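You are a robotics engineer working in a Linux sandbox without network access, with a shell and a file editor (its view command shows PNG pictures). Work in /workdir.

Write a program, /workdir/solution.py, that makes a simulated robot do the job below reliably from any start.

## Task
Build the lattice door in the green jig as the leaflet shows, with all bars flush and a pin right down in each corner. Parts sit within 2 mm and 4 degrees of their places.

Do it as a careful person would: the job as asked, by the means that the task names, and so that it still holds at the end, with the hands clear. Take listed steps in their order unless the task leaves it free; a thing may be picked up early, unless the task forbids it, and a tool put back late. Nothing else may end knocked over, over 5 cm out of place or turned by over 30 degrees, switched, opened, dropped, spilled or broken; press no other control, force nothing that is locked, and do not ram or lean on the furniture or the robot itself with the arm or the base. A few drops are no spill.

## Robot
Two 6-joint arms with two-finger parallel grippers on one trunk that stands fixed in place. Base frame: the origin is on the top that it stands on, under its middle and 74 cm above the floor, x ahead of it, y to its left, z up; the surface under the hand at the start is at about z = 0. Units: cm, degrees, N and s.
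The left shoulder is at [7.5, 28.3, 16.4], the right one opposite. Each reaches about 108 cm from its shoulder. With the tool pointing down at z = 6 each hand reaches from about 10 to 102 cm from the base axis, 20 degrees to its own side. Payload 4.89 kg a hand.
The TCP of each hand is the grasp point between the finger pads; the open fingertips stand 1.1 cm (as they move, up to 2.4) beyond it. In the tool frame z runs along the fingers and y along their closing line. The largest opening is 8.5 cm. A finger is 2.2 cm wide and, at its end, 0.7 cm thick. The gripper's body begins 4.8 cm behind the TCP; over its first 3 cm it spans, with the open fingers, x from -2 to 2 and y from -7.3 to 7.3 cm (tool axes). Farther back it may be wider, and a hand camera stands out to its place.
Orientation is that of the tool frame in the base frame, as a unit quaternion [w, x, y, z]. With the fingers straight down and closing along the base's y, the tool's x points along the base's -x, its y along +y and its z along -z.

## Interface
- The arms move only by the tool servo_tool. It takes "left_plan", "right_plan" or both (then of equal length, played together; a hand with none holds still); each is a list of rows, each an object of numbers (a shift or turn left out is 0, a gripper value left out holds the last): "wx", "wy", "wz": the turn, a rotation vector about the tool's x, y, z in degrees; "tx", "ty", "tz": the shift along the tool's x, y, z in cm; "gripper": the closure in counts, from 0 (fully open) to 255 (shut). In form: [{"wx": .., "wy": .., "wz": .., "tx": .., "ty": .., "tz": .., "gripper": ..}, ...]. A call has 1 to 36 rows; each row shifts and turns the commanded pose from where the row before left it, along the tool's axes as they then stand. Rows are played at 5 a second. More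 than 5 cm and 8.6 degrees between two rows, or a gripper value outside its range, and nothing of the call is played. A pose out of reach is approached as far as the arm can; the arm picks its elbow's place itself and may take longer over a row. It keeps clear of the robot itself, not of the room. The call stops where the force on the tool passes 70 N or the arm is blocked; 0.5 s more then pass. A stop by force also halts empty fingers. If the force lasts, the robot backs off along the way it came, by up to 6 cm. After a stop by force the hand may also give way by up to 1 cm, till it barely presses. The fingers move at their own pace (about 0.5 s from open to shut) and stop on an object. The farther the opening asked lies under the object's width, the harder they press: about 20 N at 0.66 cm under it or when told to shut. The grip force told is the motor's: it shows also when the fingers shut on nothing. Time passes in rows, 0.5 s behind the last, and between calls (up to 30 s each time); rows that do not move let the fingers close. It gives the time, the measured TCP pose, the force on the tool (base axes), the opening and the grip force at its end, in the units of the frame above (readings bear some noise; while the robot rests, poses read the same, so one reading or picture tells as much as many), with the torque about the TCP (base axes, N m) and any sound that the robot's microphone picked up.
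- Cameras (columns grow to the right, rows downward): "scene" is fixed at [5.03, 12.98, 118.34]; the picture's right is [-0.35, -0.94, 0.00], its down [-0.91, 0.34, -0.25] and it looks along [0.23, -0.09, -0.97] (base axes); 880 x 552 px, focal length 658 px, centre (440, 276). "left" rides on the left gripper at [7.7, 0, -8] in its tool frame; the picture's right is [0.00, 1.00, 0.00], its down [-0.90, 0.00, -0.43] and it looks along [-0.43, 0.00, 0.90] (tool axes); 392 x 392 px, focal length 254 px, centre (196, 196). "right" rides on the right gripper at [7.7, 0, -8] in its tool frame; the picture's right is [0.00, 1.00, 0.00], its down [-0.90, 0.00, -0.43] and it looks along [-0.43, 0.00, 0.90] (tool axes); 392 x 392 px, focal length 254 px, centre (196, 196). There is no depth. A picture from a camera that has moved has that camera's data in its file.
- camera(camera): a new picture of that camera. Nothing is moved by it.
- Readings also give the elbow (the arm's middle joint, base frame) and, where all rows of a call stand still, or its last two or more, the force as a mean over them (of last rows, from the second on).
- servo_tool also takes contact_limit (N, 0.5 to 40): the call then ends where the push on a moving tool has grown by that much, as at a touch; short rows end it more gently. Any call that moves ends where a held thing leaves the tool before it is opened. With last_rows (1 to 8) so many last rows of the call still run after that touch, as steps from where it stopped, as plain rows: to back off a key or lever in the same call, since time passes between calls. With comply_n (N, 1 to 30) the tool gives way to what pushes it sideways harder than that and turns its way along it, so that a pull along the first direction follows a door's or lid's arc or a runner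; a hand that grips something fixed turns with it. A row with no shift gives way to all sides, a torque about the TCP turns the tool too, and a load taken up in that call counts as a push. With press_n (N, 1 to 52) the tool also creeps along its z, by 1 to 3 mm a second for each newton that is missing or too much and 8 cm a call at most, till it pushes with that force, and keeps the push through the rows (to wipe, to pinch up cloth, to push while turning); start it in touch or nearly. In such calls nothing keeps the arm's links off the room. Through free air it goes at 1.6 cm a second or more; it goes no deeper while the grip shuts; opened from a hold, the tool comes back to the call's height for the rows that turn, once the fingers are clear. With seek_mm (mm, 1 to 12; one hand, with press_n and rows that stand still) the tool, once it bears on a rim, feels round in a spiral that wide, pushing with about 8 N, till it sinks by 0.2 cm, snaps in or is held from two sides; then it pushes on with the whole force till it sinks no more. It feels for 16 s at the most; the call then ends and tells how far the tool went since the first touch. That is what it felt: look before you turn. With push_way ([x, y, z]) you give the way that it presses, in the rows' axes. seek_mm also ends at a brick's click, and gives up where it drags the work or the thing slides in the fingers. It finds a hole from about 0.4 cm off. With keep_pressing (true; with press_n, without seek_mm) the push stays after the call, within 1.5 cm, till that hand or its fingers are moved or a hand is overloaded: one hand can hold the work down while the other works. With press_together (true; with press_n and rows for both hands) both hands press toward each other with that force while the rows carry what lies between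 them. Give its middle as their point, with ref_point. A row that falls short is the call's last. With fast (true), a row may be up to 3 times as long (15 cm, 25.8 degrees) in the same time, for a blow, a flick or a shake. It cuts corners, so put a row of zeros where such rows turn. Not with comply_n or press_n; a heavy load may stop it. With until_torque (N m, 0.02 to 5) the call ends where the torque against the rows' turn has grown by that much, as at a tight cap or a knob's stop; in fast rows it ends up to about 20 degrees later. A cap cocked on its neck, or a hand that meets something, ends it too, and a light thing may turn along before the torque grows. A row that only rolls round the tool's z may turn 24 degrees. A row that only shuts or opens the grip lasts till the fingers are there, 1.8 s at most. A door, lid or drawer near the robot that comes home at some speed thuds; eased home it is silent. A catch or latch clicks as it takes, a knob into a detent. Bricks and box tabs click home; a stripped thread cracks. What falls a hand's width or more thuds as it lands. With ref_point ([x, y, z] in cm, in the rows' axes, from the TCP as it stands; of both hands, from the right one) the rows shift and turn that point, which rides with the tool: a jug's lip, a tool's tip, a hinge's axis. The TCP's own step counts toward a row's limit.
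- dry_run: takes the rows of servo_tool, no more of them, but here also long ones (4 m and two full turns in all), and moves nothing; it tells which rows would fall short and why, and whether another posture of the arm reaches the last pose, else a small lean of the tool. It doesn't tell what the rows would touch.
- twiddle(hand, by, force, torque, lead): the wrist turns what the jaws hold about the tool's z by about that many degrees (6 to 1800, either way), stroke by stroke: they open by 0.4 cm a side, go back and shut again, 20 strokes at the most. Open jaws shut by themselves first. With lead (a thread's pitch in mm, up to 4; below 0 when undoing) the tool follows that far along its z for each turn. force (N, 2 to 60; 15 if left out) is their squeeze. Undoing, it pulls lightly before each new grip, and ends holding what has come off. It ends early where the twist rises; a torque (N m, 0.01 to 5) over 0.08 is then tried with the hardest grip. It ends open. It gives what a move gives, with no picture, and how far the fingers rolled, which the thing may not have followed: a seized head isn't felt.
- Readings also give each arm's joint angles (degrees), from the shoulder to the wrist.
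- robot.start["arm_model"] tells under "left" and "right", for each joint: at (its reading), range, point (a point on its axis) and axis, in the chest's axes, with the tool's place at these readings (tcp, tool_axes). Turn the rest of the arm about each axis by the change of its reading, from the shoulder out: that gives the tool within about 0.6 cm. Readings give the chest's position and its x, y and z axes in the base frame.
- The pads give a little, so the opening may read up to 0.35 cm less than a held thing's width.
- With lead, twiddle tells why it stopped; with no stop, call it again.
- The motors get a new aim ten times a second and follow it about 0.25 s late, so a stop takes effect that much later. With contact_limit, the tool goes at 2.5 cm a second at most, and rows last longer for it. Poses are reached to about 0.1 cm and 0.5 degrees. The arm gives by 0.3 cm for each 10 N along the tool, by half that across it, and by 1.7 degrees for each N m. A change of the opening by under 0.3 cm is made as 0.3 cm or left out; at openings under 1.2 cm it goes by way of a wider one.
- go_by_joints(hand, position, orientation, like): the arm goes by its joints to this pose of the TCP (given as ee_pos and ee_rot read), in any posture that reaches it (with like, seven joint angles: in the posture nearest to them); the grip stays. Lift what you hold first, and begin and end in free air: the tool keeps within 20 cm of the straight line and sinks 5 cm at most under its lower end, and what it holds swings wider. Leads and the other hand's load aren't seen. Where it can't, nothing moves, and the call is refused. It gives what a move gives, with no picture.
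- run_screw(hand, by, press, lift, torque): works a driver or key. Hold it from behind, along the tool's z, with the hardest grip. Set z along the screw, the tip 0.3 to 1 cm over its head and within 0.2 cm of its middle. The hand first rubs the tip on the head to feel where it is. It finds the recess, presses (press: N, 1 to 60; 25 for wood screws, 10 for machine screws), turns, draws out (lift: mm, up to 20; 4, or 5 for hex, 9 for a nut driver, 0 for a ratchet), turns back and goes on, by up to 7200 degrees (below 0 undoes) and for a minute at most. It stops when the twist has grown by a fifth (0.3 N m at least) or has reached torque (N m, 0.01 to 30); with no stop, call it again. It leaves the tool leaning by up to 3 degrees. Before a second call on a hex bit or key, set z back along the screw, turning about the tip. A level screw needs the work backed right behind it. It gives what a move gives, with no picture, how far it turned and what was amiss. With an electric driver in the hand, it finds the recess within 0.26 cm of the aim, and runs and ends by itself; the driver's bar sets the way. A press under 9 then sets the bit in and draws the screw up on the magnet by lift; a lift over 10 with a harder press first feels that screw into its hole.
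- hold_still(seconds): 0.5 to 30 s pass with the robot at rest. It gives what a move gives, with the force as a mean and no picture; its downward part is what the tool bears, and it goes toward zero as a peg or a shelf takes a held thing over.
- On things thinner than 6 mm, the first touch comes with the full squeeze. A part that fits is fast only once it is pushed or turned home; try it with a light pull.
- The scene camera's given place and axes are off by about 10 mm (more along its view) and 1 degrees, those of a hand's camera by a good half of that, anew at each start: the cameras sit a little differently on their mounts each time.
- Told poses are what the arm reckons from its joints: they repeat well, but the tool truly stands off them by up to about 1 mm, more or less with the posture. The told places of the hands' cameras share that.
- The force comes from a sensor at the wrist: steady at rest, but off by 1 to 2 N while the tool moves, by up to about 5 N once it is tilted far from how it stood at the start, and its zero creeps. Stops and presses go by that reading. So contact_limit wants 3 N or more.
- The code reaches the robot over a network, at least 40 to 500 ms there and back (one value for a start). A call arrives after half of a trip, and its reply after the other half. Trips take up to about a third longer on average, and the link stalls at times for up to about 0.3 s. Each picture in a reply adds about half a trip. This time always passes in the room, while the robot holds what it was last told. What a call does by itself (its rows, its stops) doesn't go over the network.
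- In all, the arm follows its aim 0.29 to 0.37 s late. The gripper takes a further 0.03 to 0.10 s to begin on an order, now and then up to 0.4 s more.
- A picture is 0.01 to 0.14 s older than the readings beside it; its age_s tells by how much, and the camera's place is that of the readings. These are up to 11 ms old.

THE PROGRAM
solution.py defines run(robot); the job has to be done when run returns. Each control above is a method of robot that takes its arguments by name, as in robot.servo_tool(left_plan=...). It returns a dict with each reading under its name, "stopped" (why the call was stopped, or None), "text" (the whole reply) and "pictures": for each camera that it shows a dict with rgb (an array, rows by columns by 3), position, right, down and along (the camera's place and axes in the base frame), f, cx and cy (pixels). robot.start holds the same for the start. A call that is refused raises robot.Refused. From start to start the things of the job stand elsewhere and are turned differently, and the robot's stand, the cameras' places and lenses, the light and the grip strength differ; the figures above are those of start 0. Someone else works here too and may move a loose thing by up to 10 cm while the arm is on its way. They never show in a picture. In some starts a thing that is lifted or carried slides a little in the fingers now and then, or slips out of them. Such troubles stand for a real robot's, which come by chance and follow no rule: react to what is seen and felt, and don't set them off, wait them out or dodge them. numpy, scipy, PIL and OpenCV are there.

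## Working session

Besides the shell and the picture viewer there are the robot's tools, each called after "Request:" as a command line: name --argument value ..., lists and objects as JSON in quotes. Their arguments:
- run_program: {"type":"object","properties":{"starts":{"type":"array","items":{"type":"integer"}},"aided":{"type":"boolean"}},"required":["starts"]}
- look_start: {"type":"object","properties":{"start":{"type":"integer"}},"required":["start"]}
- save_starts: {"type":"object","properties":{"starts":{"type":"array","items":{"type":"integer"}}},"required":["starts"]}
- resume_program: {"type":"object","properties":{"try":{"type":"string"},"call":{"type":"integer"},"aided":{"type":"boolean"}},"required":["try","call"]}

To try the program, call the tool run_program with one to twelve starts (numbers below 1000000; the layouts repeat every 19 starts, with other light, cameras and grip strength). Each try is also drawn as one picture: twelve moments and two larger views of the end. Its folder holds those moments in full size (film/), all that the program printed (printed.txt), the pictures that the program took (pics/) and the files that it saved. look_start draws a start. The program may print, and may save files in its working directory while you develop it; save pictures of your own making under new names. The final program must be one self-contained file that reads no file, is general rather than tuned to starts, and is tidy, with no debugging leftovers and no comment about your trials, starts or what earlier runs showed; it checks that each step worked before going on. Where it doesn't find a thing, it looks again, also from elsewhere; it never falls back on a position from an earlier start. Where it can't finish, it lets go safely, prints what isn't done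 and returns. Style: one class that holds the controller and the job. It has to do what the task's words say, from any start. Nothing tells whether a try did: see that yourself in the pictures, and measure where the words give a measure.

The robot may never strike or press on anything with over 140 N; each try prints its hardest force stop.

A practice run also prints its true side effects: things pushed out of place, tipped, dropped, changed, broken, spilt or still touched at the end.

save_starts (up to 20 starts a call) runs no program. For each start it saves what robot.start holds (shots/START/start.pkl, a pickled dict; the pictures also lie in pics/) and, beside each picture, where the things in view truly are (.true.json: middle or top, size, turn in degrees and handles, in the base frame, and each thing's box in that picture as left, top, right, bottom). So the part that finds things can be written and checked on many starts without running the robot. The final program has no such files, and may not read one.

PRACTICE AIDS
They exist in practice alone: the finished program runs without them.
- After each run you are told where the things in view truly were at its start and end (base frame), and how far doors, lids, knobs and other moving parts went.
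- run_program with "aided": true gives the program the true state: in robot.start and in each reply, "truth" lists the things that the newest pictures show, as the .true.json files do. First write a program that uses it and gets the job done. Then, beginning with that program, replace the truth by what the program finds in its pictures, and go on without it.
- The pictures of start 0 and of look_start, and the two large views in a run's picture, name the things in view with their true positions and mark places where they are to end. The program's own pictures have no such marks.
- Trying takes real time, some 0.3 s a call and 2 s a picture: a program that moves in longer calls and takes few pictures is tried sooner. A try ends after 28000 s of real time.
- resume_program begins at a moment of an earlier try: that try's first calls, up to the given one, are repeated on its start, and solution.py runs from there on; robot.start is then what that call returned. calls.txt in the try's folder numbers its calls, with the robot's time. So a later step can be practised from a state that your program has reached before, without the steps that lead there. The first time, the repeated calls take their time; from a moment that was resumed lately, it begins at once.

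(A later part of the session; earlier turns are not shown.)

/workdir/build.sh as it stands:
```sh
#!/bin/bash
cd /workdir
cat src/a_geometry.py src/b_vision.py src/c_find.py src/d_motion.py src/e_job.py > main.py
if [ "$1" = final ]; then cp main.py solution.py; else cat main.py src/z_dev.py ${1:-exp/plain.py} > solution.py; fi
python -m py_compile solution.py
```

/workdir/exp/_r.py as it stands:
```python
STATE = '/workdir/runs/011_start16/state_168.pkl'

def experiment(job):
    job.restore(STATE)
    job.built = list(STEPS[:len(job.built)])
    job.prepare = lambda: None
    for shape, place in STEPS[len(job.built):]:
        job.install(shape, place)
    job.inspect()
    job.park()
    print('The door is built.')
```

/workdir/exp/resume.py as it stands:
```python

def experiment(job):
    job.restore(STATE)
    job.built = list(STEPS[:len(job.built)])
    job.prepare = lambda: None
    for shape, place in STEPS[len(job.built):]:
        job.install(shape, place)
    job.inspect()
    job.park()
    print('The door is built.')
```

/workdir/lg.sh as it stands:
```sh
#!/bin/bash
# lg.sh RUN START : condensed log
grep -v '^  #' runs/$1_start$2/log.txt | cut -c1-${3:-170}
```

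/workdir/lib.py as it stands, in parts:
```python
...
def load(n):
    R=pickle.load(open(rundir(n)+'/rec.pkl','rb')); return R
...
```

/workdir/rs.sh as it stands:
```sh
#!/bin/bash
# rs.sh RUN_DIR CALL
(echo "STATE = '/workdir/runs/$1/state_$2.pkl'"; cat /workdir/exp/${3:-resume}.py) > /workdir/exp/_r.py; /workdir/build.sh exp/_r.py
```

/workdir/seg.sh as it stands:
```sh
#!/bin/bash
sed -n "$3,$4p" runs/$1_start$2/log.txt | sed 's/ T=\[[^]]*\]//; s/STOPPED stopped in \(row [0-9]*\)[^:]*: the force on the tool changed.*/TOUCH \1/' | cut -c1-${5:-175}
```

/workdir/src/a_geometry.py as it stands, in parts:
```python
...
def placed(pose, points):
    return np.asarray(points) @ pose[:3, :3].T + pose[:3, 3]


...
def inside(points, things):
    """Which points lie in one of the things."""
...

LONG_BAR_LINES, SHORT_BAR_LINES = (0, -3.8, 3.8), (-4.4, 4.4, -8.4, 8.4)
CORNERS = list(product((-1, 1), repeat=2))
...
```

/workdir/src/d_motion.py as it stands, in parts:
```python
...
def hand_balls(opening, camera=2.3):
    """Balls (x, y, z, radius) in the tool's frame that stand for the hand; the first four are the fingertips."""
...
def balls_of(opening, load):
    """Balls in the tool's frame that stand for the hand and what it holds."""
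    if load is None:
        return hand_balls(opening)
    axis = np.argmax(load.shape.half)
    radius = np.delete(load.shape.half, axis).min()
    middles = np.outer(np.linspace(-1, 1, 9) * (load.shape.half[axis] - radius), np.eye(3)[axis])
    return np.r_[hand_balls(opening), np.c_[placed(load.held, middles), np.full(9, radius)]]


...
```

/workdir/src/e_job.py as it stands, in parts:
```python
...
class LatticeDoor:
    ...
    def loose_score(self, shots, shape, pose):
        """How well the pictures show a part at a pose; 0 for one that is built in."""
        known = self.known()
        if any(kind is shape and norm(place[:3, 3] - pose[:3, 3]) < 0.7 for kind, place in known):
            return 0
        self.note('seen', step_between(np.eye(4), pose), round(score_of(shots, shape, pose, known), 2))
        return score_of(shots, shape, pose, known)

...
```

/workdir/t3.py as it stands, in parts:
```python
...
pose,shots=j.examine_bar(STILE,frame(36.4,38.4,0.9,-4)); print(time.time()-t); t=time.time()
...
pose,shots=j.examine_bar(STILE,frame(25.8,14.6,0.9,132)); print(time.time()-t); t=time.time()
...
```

Request:
resume_program --try "011_start16" --call 168 --aided true

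```text
start 16: the program ran to its end; ended at 327 s after 23 calls; force stops 0; side effects: lt pin3 is still touched; picture: runs/014_start16/film.png
truly, at the start (base frame, cm): long frame stile middle [30.2, 22.8, 0.9], turned -3.0 degrees; short frame rail middle [55.1, -31.2, 0.9], turned -75.0 degrees; long frame stile middle [37.0, 28.0, 0.9], turned 0.0 degrees; short frame rail middle [36.5, -22.3, 0.9], turned -2.0 degrees; long lattice bar middle [42.1, 34.1, 0.6], turned 180.0 degrees; long lattice bar middle [37.0, 37.5, 0.6], turned 0.0 degrees; long lattice bar middle [33.5, 50.2, 0.6], turned -51.0 degrees; short lattice bar middle [36.8, -30.7, 0.6], turned 2.0 degrees; short lattice bar middle [41.4, -36.0, 0.6], turned -3.0 degrees; short lattice bar middle [45.1, -51.7, 0.6], turned -91.0 degrees; short lattice bar middle [53.0, 0.3, 0.6], turned 80.0 degrees; corner pin middle [21.3, -24.0, 1.3], turned 100.0 degrees; corner pin middle [24.0, -29.2, 2.0], turned -90.0 degrees; corner pin middle [24.0, -32.8, 2.0], turned -90.0 degrees; corner pin middle [16.2, -39.9, 1.6], turned 24.0 degrees; leaflet middle [70.6, 5.5, 13.3], turned -92.0 degrees
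truly, at the end (base frame, cm): long frame stile middle [43.7, 0.0, 2.1], turned -90.0 degrees; short frame rail middle [35.0, -13.7, 2.1], turned 180.0 degrees; long frame stile middle [26.3, 0.0, 2.1], turned 90.0 degrees; short frame rail middle [35.0, 13.7, 2.1], turned 0.0 degrees; long lattice bar middle [42.1, 34.1, 0.6], turned 180.0 degrees; long lattice bar middle [37.0, 37.5, 0.6], turned 0.0 degrees; long lattice bar middle [33.5, 50.2, 0.6], turned -51.0 degrees; short lattice bar middle [36.8, -30.7, 0.6], turned 2.0 degrees; short lattice bar middle [41.4, -36.0, 0.6], turned -3.0 degrees; short lattice bar middle [45.1, -51.7, 0.6], turned -91.0 degrees; short lattice bar middle [53.0, 0.3, 0.6], turned 80.0 degrees; corner pin middle [43.7, -13.7, 2.8], turned -101.0 degrees; corner pin middle [24.0, -29.2, 2.0], turned -90.0 degrees; corner pin middle [24.0, -32.8, 2.0], turned -90.0 degrees; corner pin middle [26.4, -13.7, 2.8], turned 75.0 degrees
built 6 ["AttributeError: Can't get local object 'experiment.<locals>.<lambda>'", '', 'real 90.02035808563232 calls 23']
```

```bash
cd /workdir && ./seg.sh 014 16 1 40 210; sed -i '/job.prepare = lambda/d' exp/resume.py; ./rs.sh 011_start16 168
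```

```text
  #1 dry every row is in reach
  #2 r[13]  t=296 p=[21.06, -42.12, 10.16] F=[-0.1, 1.7, 1.9] w=8.51/0.0  
  #3 shot 0
    leads [(1.0, 15.8, -39.7, 0), (0.92, 24.4, -32.1, 0)]
  #4 dry every row is in reach
  #5 r[19]  t=301 p=[22.48, -35.64, 17.61] F=[0.5, 1.1, 0.5] w=8.51/0.1  
  #6 shot 1
    seen [ 16.156 -39.931   1.601   0.002   0.007 -26.223] 0.96
  #7 dry every row is in reach
    grasp 10.23306624723962 [ -1.428   0.824  -2.225   9.422  35.163 -28.998]
  #8 dry every row is in reach
  #9 r[21]  t=308 p=[20.35, -39.69, 7.25] F=[-0.2, 2.4, 1.4] w=1.44/0.0  
  #10 shot 2
    late look [ 0.011  0.016 -0.001  0.064  0.053 -0.   ] 0.8638328911529647
  #11 r[10] {'contact_limit': 6} t=312 p=[17.74, -39.76, 3.82] F=[-0.4, 1.7, 1.1] w=1.44/0.0  
    at grasp [ 0.058  0.061  0.048  0.069  0.123 -0.031]
  #12 r[1]  t=313 p=[17.74, -39.75, 3.82] F=[-0.37, 1.8, 1.57] w=0.77/42.4  
  #13 dry right hand would fall short: row 1, 2, 3 (row 1: the arm would meet the robot's body; short by 1.5 cm and 0.0 degrees; another posture of the arm reaches the last pose)
  #14 dry right hand would fall short: row 1 (row 1: the arm would meet the robot's body; short by 1.6 cm and 0.0 degrees; another posture of the arm reaches the last pose)
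  #15 dry every row is in reach
  #16 dry every row is in reach
  #17 r[12]  t=317 p=[27.17, -12.41, 9.26] F=[0.2, 3.0, -0.2] w=0.77/42.6  
  #18 shot 3
  #19 r[7] {'contact_limit': 7} t=320 p=[27.15, -12.35, 5.62] F=[-0.8, 2.1, 2.1] w=0.77/42.6  
    down [ 0.041 -0.046  0.603  0.136  0.182  0.11 ] 0.6216871237967814
  #20 r[4]  t=322 p=[27.14, -12.35, 8.03] F=[-0.1, 2.6, -0.4] w=1.44/0.0  
  #21 r[1]  t=323 p=[27.15, -12.34, 8.06] F=[0.16, 2.76, -0.4] w=0.0/34.0  
  #22 r[4] {'contact_limit': 10} t=325 p=[26.57, -13.25, 7.2] F=[0.0, 2.8, 0.4] w=0.0/34.9  
  #23 r[5] {'press_n': 10} t=326 p=[26.62, -13.23, 6.93] F=[-0.6, 2.29, 7.79] w=0.0/32.8  
    top -0.05880109619506957
Traceback (most recent call last):
  File "solution.py", line 1594, in run
    experiment(job)
    ~~~~~~~~~~^^^^^
  File "solution.py", line 1608, in experiment
    job.install(shape, place)
    ~~~~~~~~~~~^^^^^^^^^^^^^^
  File "solution.py", line 1578, in install
    super().install(shape, place); s.snapshot('done ' + shape.name)
                                   ~~~~~~~~~~^^^^^^^^^^^^^^^^^^^^^^
```

Request:
resume_program --try "011_start16" --call 168 --aided true

```text
start 16: the program ran to its end; ended at 702 s after 218 calls; force stops 0; side effects: none; picture: runs/015_start16/film.png
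truly, at the start (base frame, cm): long frame stile middle [30.2, 22.8, 0.9], turned -3.0 degrees; short frame rail middle [55.1, -31.2, 0.9], turned -75.0 degrees; long frame stile middle [37.0, 28.0, 0.9], turned 0.0 degrees; short frame rail middle [36.5, -22.3, 0.9], turned -2.0 degrees; long lattice bar middle [42.1, 34.1, 0.6], turned 180.0 degrees; long lattice bar middle [37.0, 37.5, 0.6], turned 0.0 degrees; long lattice bar middle [33.5, 50.2, 0.6], turned -51.0 degrees; short lattice bar middle [36.8, -30.7, 0.6], turned 2.0 degrees; short lattice bar middle [41.4, -36.0, 0.6], turned -3.0 degrees; short lattice bar middle [45.1, -51.7, 0.6], turned -91.0 degrees; short lattice bar middle [53.0, 0.3, 0.6], turned 80.0 degrees; corner pin middle [21.3, -24.0, 1.3], turned 100.0 degrees; corner pin middle [24.0, -29.2, 2.0], turned -90.0 degrees; corner pin middle [24.0, -32.8, 2.0], turned -90.0 degrees; corner pin middle [16.2, -39.9, 1.6], turned 24.0 degrees; leaflet middle [70.6, 5.5, 13.3], turned -92.0 degrees
truly, at the end (base frame, cm): long frame stile middle [43.7, 0.0, 2.1], turned -90.0 degrees; short frame rail middle [35.0, -13.7, 2.1], turned -180.0 degrees; long frame stile middle [26.3, 0.0, 2.1], turned 90.0 degrees; short frame rail middle [35.0, 13.7, 2.1], turned 0.0 degrees; long lattice bar middle [31.2, 0.0, 2.4], turned 90.0 degrees; long lattice bar middle [35.0, 0.0, 2.4], turned -90.0 degrees; long lattice bar middle [38.8, 0.0, 2.4], turned -90.0 degrees; short lattice bar middle [35.0, 8.4, 2.4], turned 0.0 degrees; short lattice bar middle [35.1, -8.4, 2.4], turned 0.0 degrees; short lattice bar middle [35.0, -4.4, 2.4], turned 0.0 degrees; short lattice bar middle [35.0, 4.4, 2.4], turned 0.0 degrees; corner pin middle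 [43.7, -13.7, 2.8], turned -104.0 degrees; corner pin middle [43.7, 13.7, 2.8], turned -45.0 degrees; corner pin middle [26.3, 13.7, 2.8], turned -32.0 degrees; corner pin middle [26.3, -13.7, 2.8], turned 91.0 degrees
built 15 ['  #218 r[15]  t=702 p=[50.98, -33.22, 57.85] F=[-0.3, 0.9, 0.6] T=[-0.14, -0.02, 0.0] w=8.51/0.0  ', 'The door is built.', 'real 1559.4096217155457 calls 218']
```

```bash
cd /workdir && ./lg.sh 015 16 150 | grep -v "leads\|late look\|at grasp" | tail -95
```

```text
    seen [ 16.167 -39.927   1.601   0.002   0.005 -38.142] 0.95
    grasp 9.955895069848326 [ -1.166   1.166  -2.225  14.127  34.106 -43.479]
    down [ 0.002 -0.077  0.509 -0.157  0.343  0.163] 0.5596440415670982
    top -0.0759491127154357
== done pin at call 191 (real 83 s, cpu 3 s)
    seen [ 43.699  13.718   1.599   0.      0.    -42.109] 0.95
    grasp 23.46085044870367 [ -0.    -0.    -2.83  -0.     0.   -15.  ]
    seen [  43.668   13.701    1.597    0.       0.    -105.454] 0.9
    grasp 24.16678561113575 [ -0.     0.    -2.83   0.     0.   150.  ]
    seen [ 43.696  13.707   1.599   0.      0.    -68.365] 0.95
    grasp 22.78737862388725 [ -0.    -0.    -2.83  -0.     0.   -60.  ]
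    seen [  24.014  -29.212    1.993    0.004    0.    -179.694] 0.73
    grasp 1.5120297640829705 [   0.495    0.      -2.778   18.815    0.    -179.014]
    down [ 0.017 -0.031  0.037 -0.178 -0.032 -0.107] 0.12916783695613265
    top 0.013016298179604924
== done pin at call 247 (real 279 s, cpu 10 s)
    seen [ 24.02  -32.801   1.993  -0.004   0.    166.368] 0.75
    grasp 1.789638793500695 [  0.429  -0.247  -2.778 -15.691   4.204 149.287]
    down [ 0.054  0.037  0.141 -0.096 -0.077 -0.124] 0.11453201877626462
    top -0.08272464316200878
== done pin at call 267 (real 381 s, cpu 12 s)
    seen [37.094 37.492  0.6    0.     0.001 -0.011] 0.89
    grasp 0.46867691245367027 [ 0.    0.   -1.98  0.    0.    0.  ]
    in hand [-0.018 -0.034 -0.002  0.    -0.001 -0.127] 0.3 [ -0.   0. 180.] 0.0
    down [ 0.038  0.015  0.017 -0.002  0.092 -0.109] 0
    top -0.0004064940664005867
== done long bar at call 281 (real 613 s, cpu 18 s)
    seen [ 33.542  50.292   0.6    -0.     -0.001 -50.697] 0.85
    grasp 1.037886101106414 [  -0.     -0.     -1.98   -0.     -0.   -180.  ]
    in hand [ 0.007  0.04  -0.    -0.001  0.002 -0.111] 0.75 [-0.  0. -0.] 0.0
    down [-0.007 -0.022 -0.024 -0.328  0.597 -0.255] 0
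    top -0.010225017819481597
== done long bar at call 298 (real 822 s, cpu 21 s)
    seen [ 42.155  34.15    0.6     0.      0.    179.96 ] 0.77
    grasp 0.3812864193370736 [  -0.     -0.     -1.98   -0.     -0.   -180.  ]
    in hand [-0.003  0.03   0.     0.001 -0.    -0.078] 0.55 [ 0. -0. -0.] -0.0
    down [-0.028  0.031  0.048  0.002  0.436 -0.222] 0
    top -0.009939112746010448
== done long bar at call 311 (real 998 s, cpu 24 s)
    seen [ 45.048 -51.689   0.6     0.      0.    -91.019] 1.0
    grasp 1.5980147443921477 [-1.9   0.   -1.98  0.    0.    0.  ]
    in hand [ 0.004  0.001 -0.    -0.    -0.004 -0.225] 0.91 [ -0.   0. 180.] -0.04
    down [ 0.045 -0.051  0.431  0.227  0.17   0.094] 0
    wiggled [ 0.065 -0.076 -0.019 -0.116  0.169 -0.136]
    top -0.01005858205150556
== done short bar at call 326 (real 1245 s, cpu 30 s)
    seen [53.043  0.364  0.6   -0.     0.    80.29 ] 1.0
    grasp 1.590314477337654 [-1.9   0.   -1.98  0.    0.    0.  ]
    in hand [-0.042 -0.013 -1.285  0.023 -9.941 -0.131] 0.97 [-0.  0. -0.] -0.01
    in hand [-0.009  0.002  0.    -0.     0.    -0.003] 0.92 [-0. -0.  0.] -0.0
    down [-0.119 -0.026  0.018 -0.218  0.345 -0.026] 0
    top -0.03400238048622972
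== done short bar at call 341 (real 1324 s, cpu 33 s)
    seen [ 41.42  -36.015   0.6    -0.      0.     -2.725] 1.0
    grasp 1.2185753604704461 [-1.9   0.   -1.98  0.    0.    0.  ]
    in hand [ 0.002 -0.007 -0.     0.    -0.003 -0.018] 0.95 [-0. -0.  0.] -0.0
    down [ 0.07  -0.038  0.511 -0.116 -0.104  0.185] 0
    wiggled [ 0.094 -0.024 -0.033 -0.001 -0.219  0.185]
    top -0.010143003389351701
== done short bar at call 355 (real 1414 s, cpu 35 s)
    seen [ 36.871 -30.762   0.6    -0.      0.      1.694] 1.0
    grasp 1.2939716845914588 [-1.9   0.   -1.98  0.    0.    0.  ]
    in place short bar [ 0.006 -0.029  0.053  0.01   0.042  0.051] 0.16
    seen [ 37.594 -30.652   0.6    -0.      0.      1.609] 1.0
    grasp 1.2889566033398996 [-1.9   0.   -1.98  0.    0.    0.  ]
    in hand [-0.004 -0.004 -0.002 -0.     0.001 -0.119] 0.93 [-0. -0. -0.] 0.03
    down [ 0.069  0.007  0.005 -0.001  0.003 -0.145] 0
    top -0.010310692423090462
== done short bar at call 381 (real 1532 s, cpu 40 s)
    in place stile [ 0.004  0.033 -0.111 -0.014  0.263 -0.121] 0.69
    in place stile [-0.018  0.055 -0.001  0.029  0.143 -0.052] 0.67
    in place rail [-0.016  0.016 -0.04   0.029  0.072  0.058] 0.61
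    in place rail [ 0.01   0.031 -0.017 -0.102 -0.064  0.031] 0.78
    in place pin [-0.007  0.01  -0.014 -0.009 -0.018 -0.   ] 0.93
    in place pin [-0.01  -0.044 -0.018  0.038 -0.028 -0.   ] 0.99
    in place pin [-0.01  -0.008 -0.001  0.008 -0.029 -0.   ] 0.97
    in place pin [-0.009 -0.019 -0.032  0.016 -0.017  0.   ] 1.0
    in place long bar [ 0.08  -0.034 -0.008  0.01   0.137  0.09 ] 0.91
    in place long bar [ 0.093 -0.043 -0.     0.006  0.028  0.037] 0.84
    in place long bar [ 0.07  -0.029 -0.008  0.01   0.13   0.139] 0.99
    in place short bar [-0.013  0.011 -0.041  0.064  0.038  0.135] 0.82
    in place short bar [ 0.001 -0.026 -0.034 -0.057  0.108  0.103] 0.72
    in place short bar [-0.03   0.038 -0.056  0.053  0.033  0.046] 0.74
    in place short bar [-0.016 -0.016 -0.033 -0.068  0.11   0.015] 0.66
The door is built.
real 1559.4096217155457 calls 218
```

View /workdir/runs/015_start16/film.png

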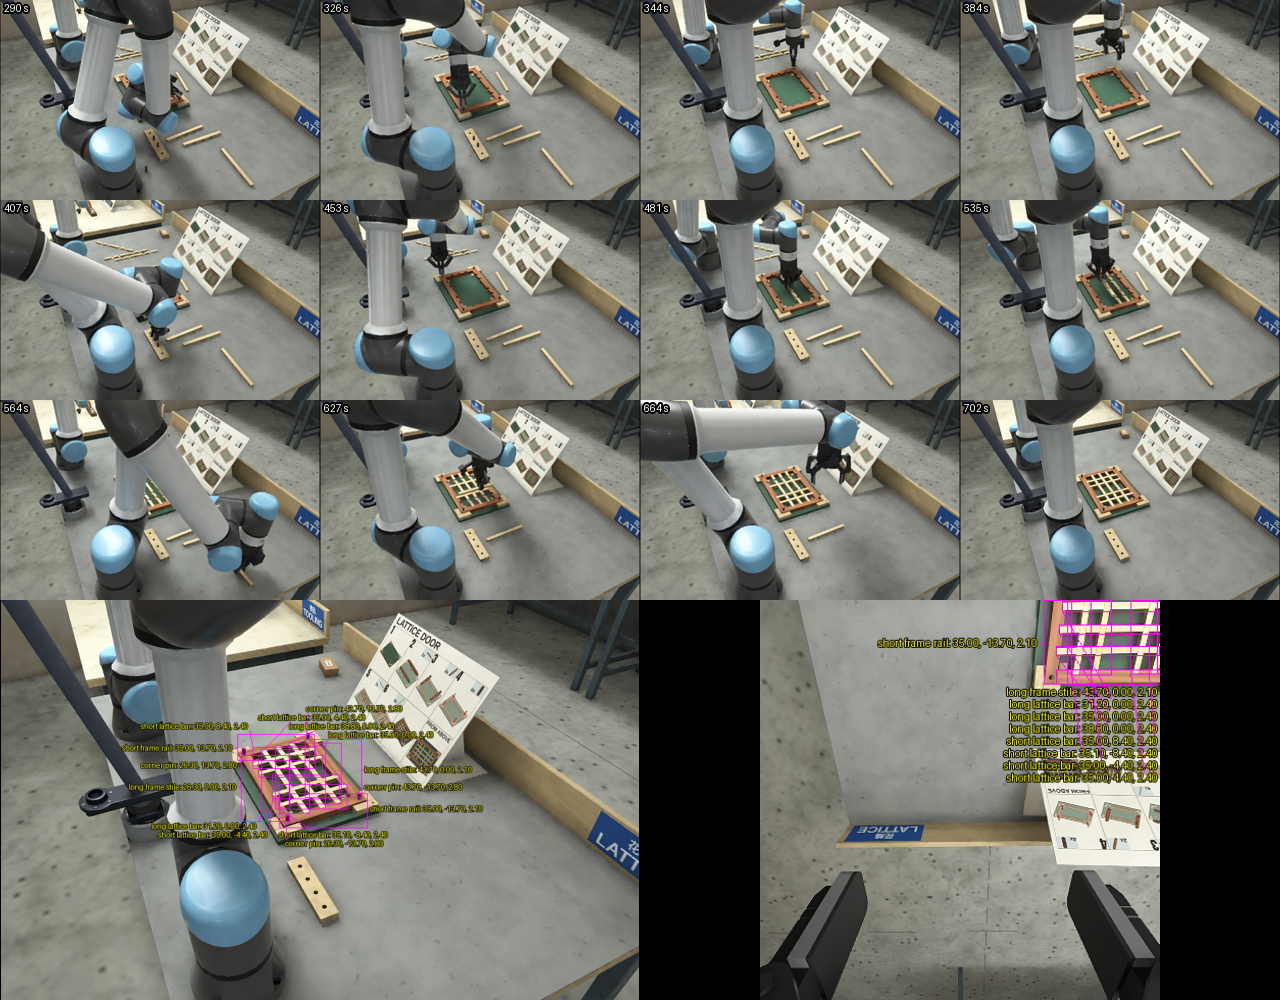

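```bash
cd /workdir && python - <<'EOF'
def sub(path, old, new, count=1):
    s=open(path).read()
    assert old in s, (path, old[:60])
    open(path,'w').write(s.replace(old,new,count))
E='src/e_job.py'
sub(E,'''        """How well the pictures show a part at a pose; 0 for one that is built in."""
        known = self.known()
        if any(kind is shape and norm(place[:3, 3] - pose[:3, 3]) < 0.7 for kind, place in known):
            return 0
''','''        """How well the pictures show a part at a pose; 0 for one that is built in or would lie inside the jig."""
        known = self.known()
        if (any(kind is shape and norm(place[:3, 3] - pose[:3, 3]) < 0.7 for kind, place in known)
                or inside(placed(pose, spine_of(shape)), known[:1]).any()):
            return 0
''')
sub('src/a_geometry.py','''LONG_BAR_LINES, SHORT''','''def spine_of(shape):
    """Points along a part's middle line, as far from its ends as from its sides."""
    axis = np.argmax(shape.half)
    return np.outer(np.linspace(-1, 1, 9) * (shape.half[axis] - shape.half.min()), np.eye(3)[axis])


LONG_BAR_LINES, SHORT''')
sub('src/d_motion.py','''    axis = np.argmax(load.shape.half)
    radius = np.delete(load.shape.half, axis).min()
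    middles = np.outer(np.linspace(-1, 1, 9) * (load.shape.half[axis] - radius), np.eye(3)[axis])
    return np.r_[hand_balls(opening), np.c_[placed(load.held, middles), np.full(9, radius)]]
''','''    middles = placed(load.held, spine_of(load.shape))
    return np.r_[hand_balls(opening), np.c_[middles, np.full(len(middles), load.shape.half.min())]]
''')
EOF
./build.sh; python t3.py 2>&1 | cut -c1-200 | grep -v "hand over [0-9]" | head -30
```

```text
    leads [(0.87, 36.4, 38.4, -4), (0.84, 28.8, 31.8, -4)]
    seen [36.468 38.457  0.9    0.     0.001 -3.434] 0.96
0.7661223411560059
    grasp 1.081152585221467 [ 0.    0.   -1.68  0.    0.    0.  ]
0.13234615325927734
    leads [(0.79, 26.2, 14.8, -48)]
    seen [ 26.155  15.625   1.3    84.297 -37.246 -37.246] 0.1
    seen [ 26.206  14.524   3.911   0.459   1.585 132.24 ] 0.78
4.631190061569214
    grasp 0.947795201565895 [  -0.     -0.     -1.68   -0.     -0.   -180.  ]
0.16139793395996094
drop view
[(0.77, 29.0, 31.4, -4), (0.77, 33.6, 31.6, 32)]
    leads [(1.0, 24.3, -17.9, 0), (0.99, 20.1, -33.5, 0), (0.98, 26.3, -24.8, 0)]
    seen [ 26.273 -24.775   1.596  -0.004   0.007  58.939] 0.78
0.6549210548400879
    grasp 1.2395708301998882 [-0.35  -0.35  -2.778 -4.712 11.376 44.832]
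0.5637235641479492
    leads [(0.98, 24.3, -14.7, 0), (0.95, 24.1, -19.0, 0)]
    seen [ 23.978 -15.567   1.995  -0.002   0.    165.397] 0.73
0.5525457859039307
    grasp 0.0448217448338258 [ -0.     0.    -2.83   0.     0.   135.  ]
0.360429048538208
    leads [(1.0, 47.3, -14.3, 0), (1.0, 49.5, -8.0, 0), (0.72, 44.0, -2.2, 0)]
    seen [ 49.712  -8.277   0.398 -93.448  49.686  93.491] 0.99
0.4461383819580078
    grasp 9.622413093930843 [   2.269   -0.       1.893 -164.438   -0.      73.213]
0.22950148582458496
    leads [(1.0, 43.6, -3.7, 0)]
    seen [ 43.817  -3.354   2.8    -0.001   0.    173.06 ] 0.63
```

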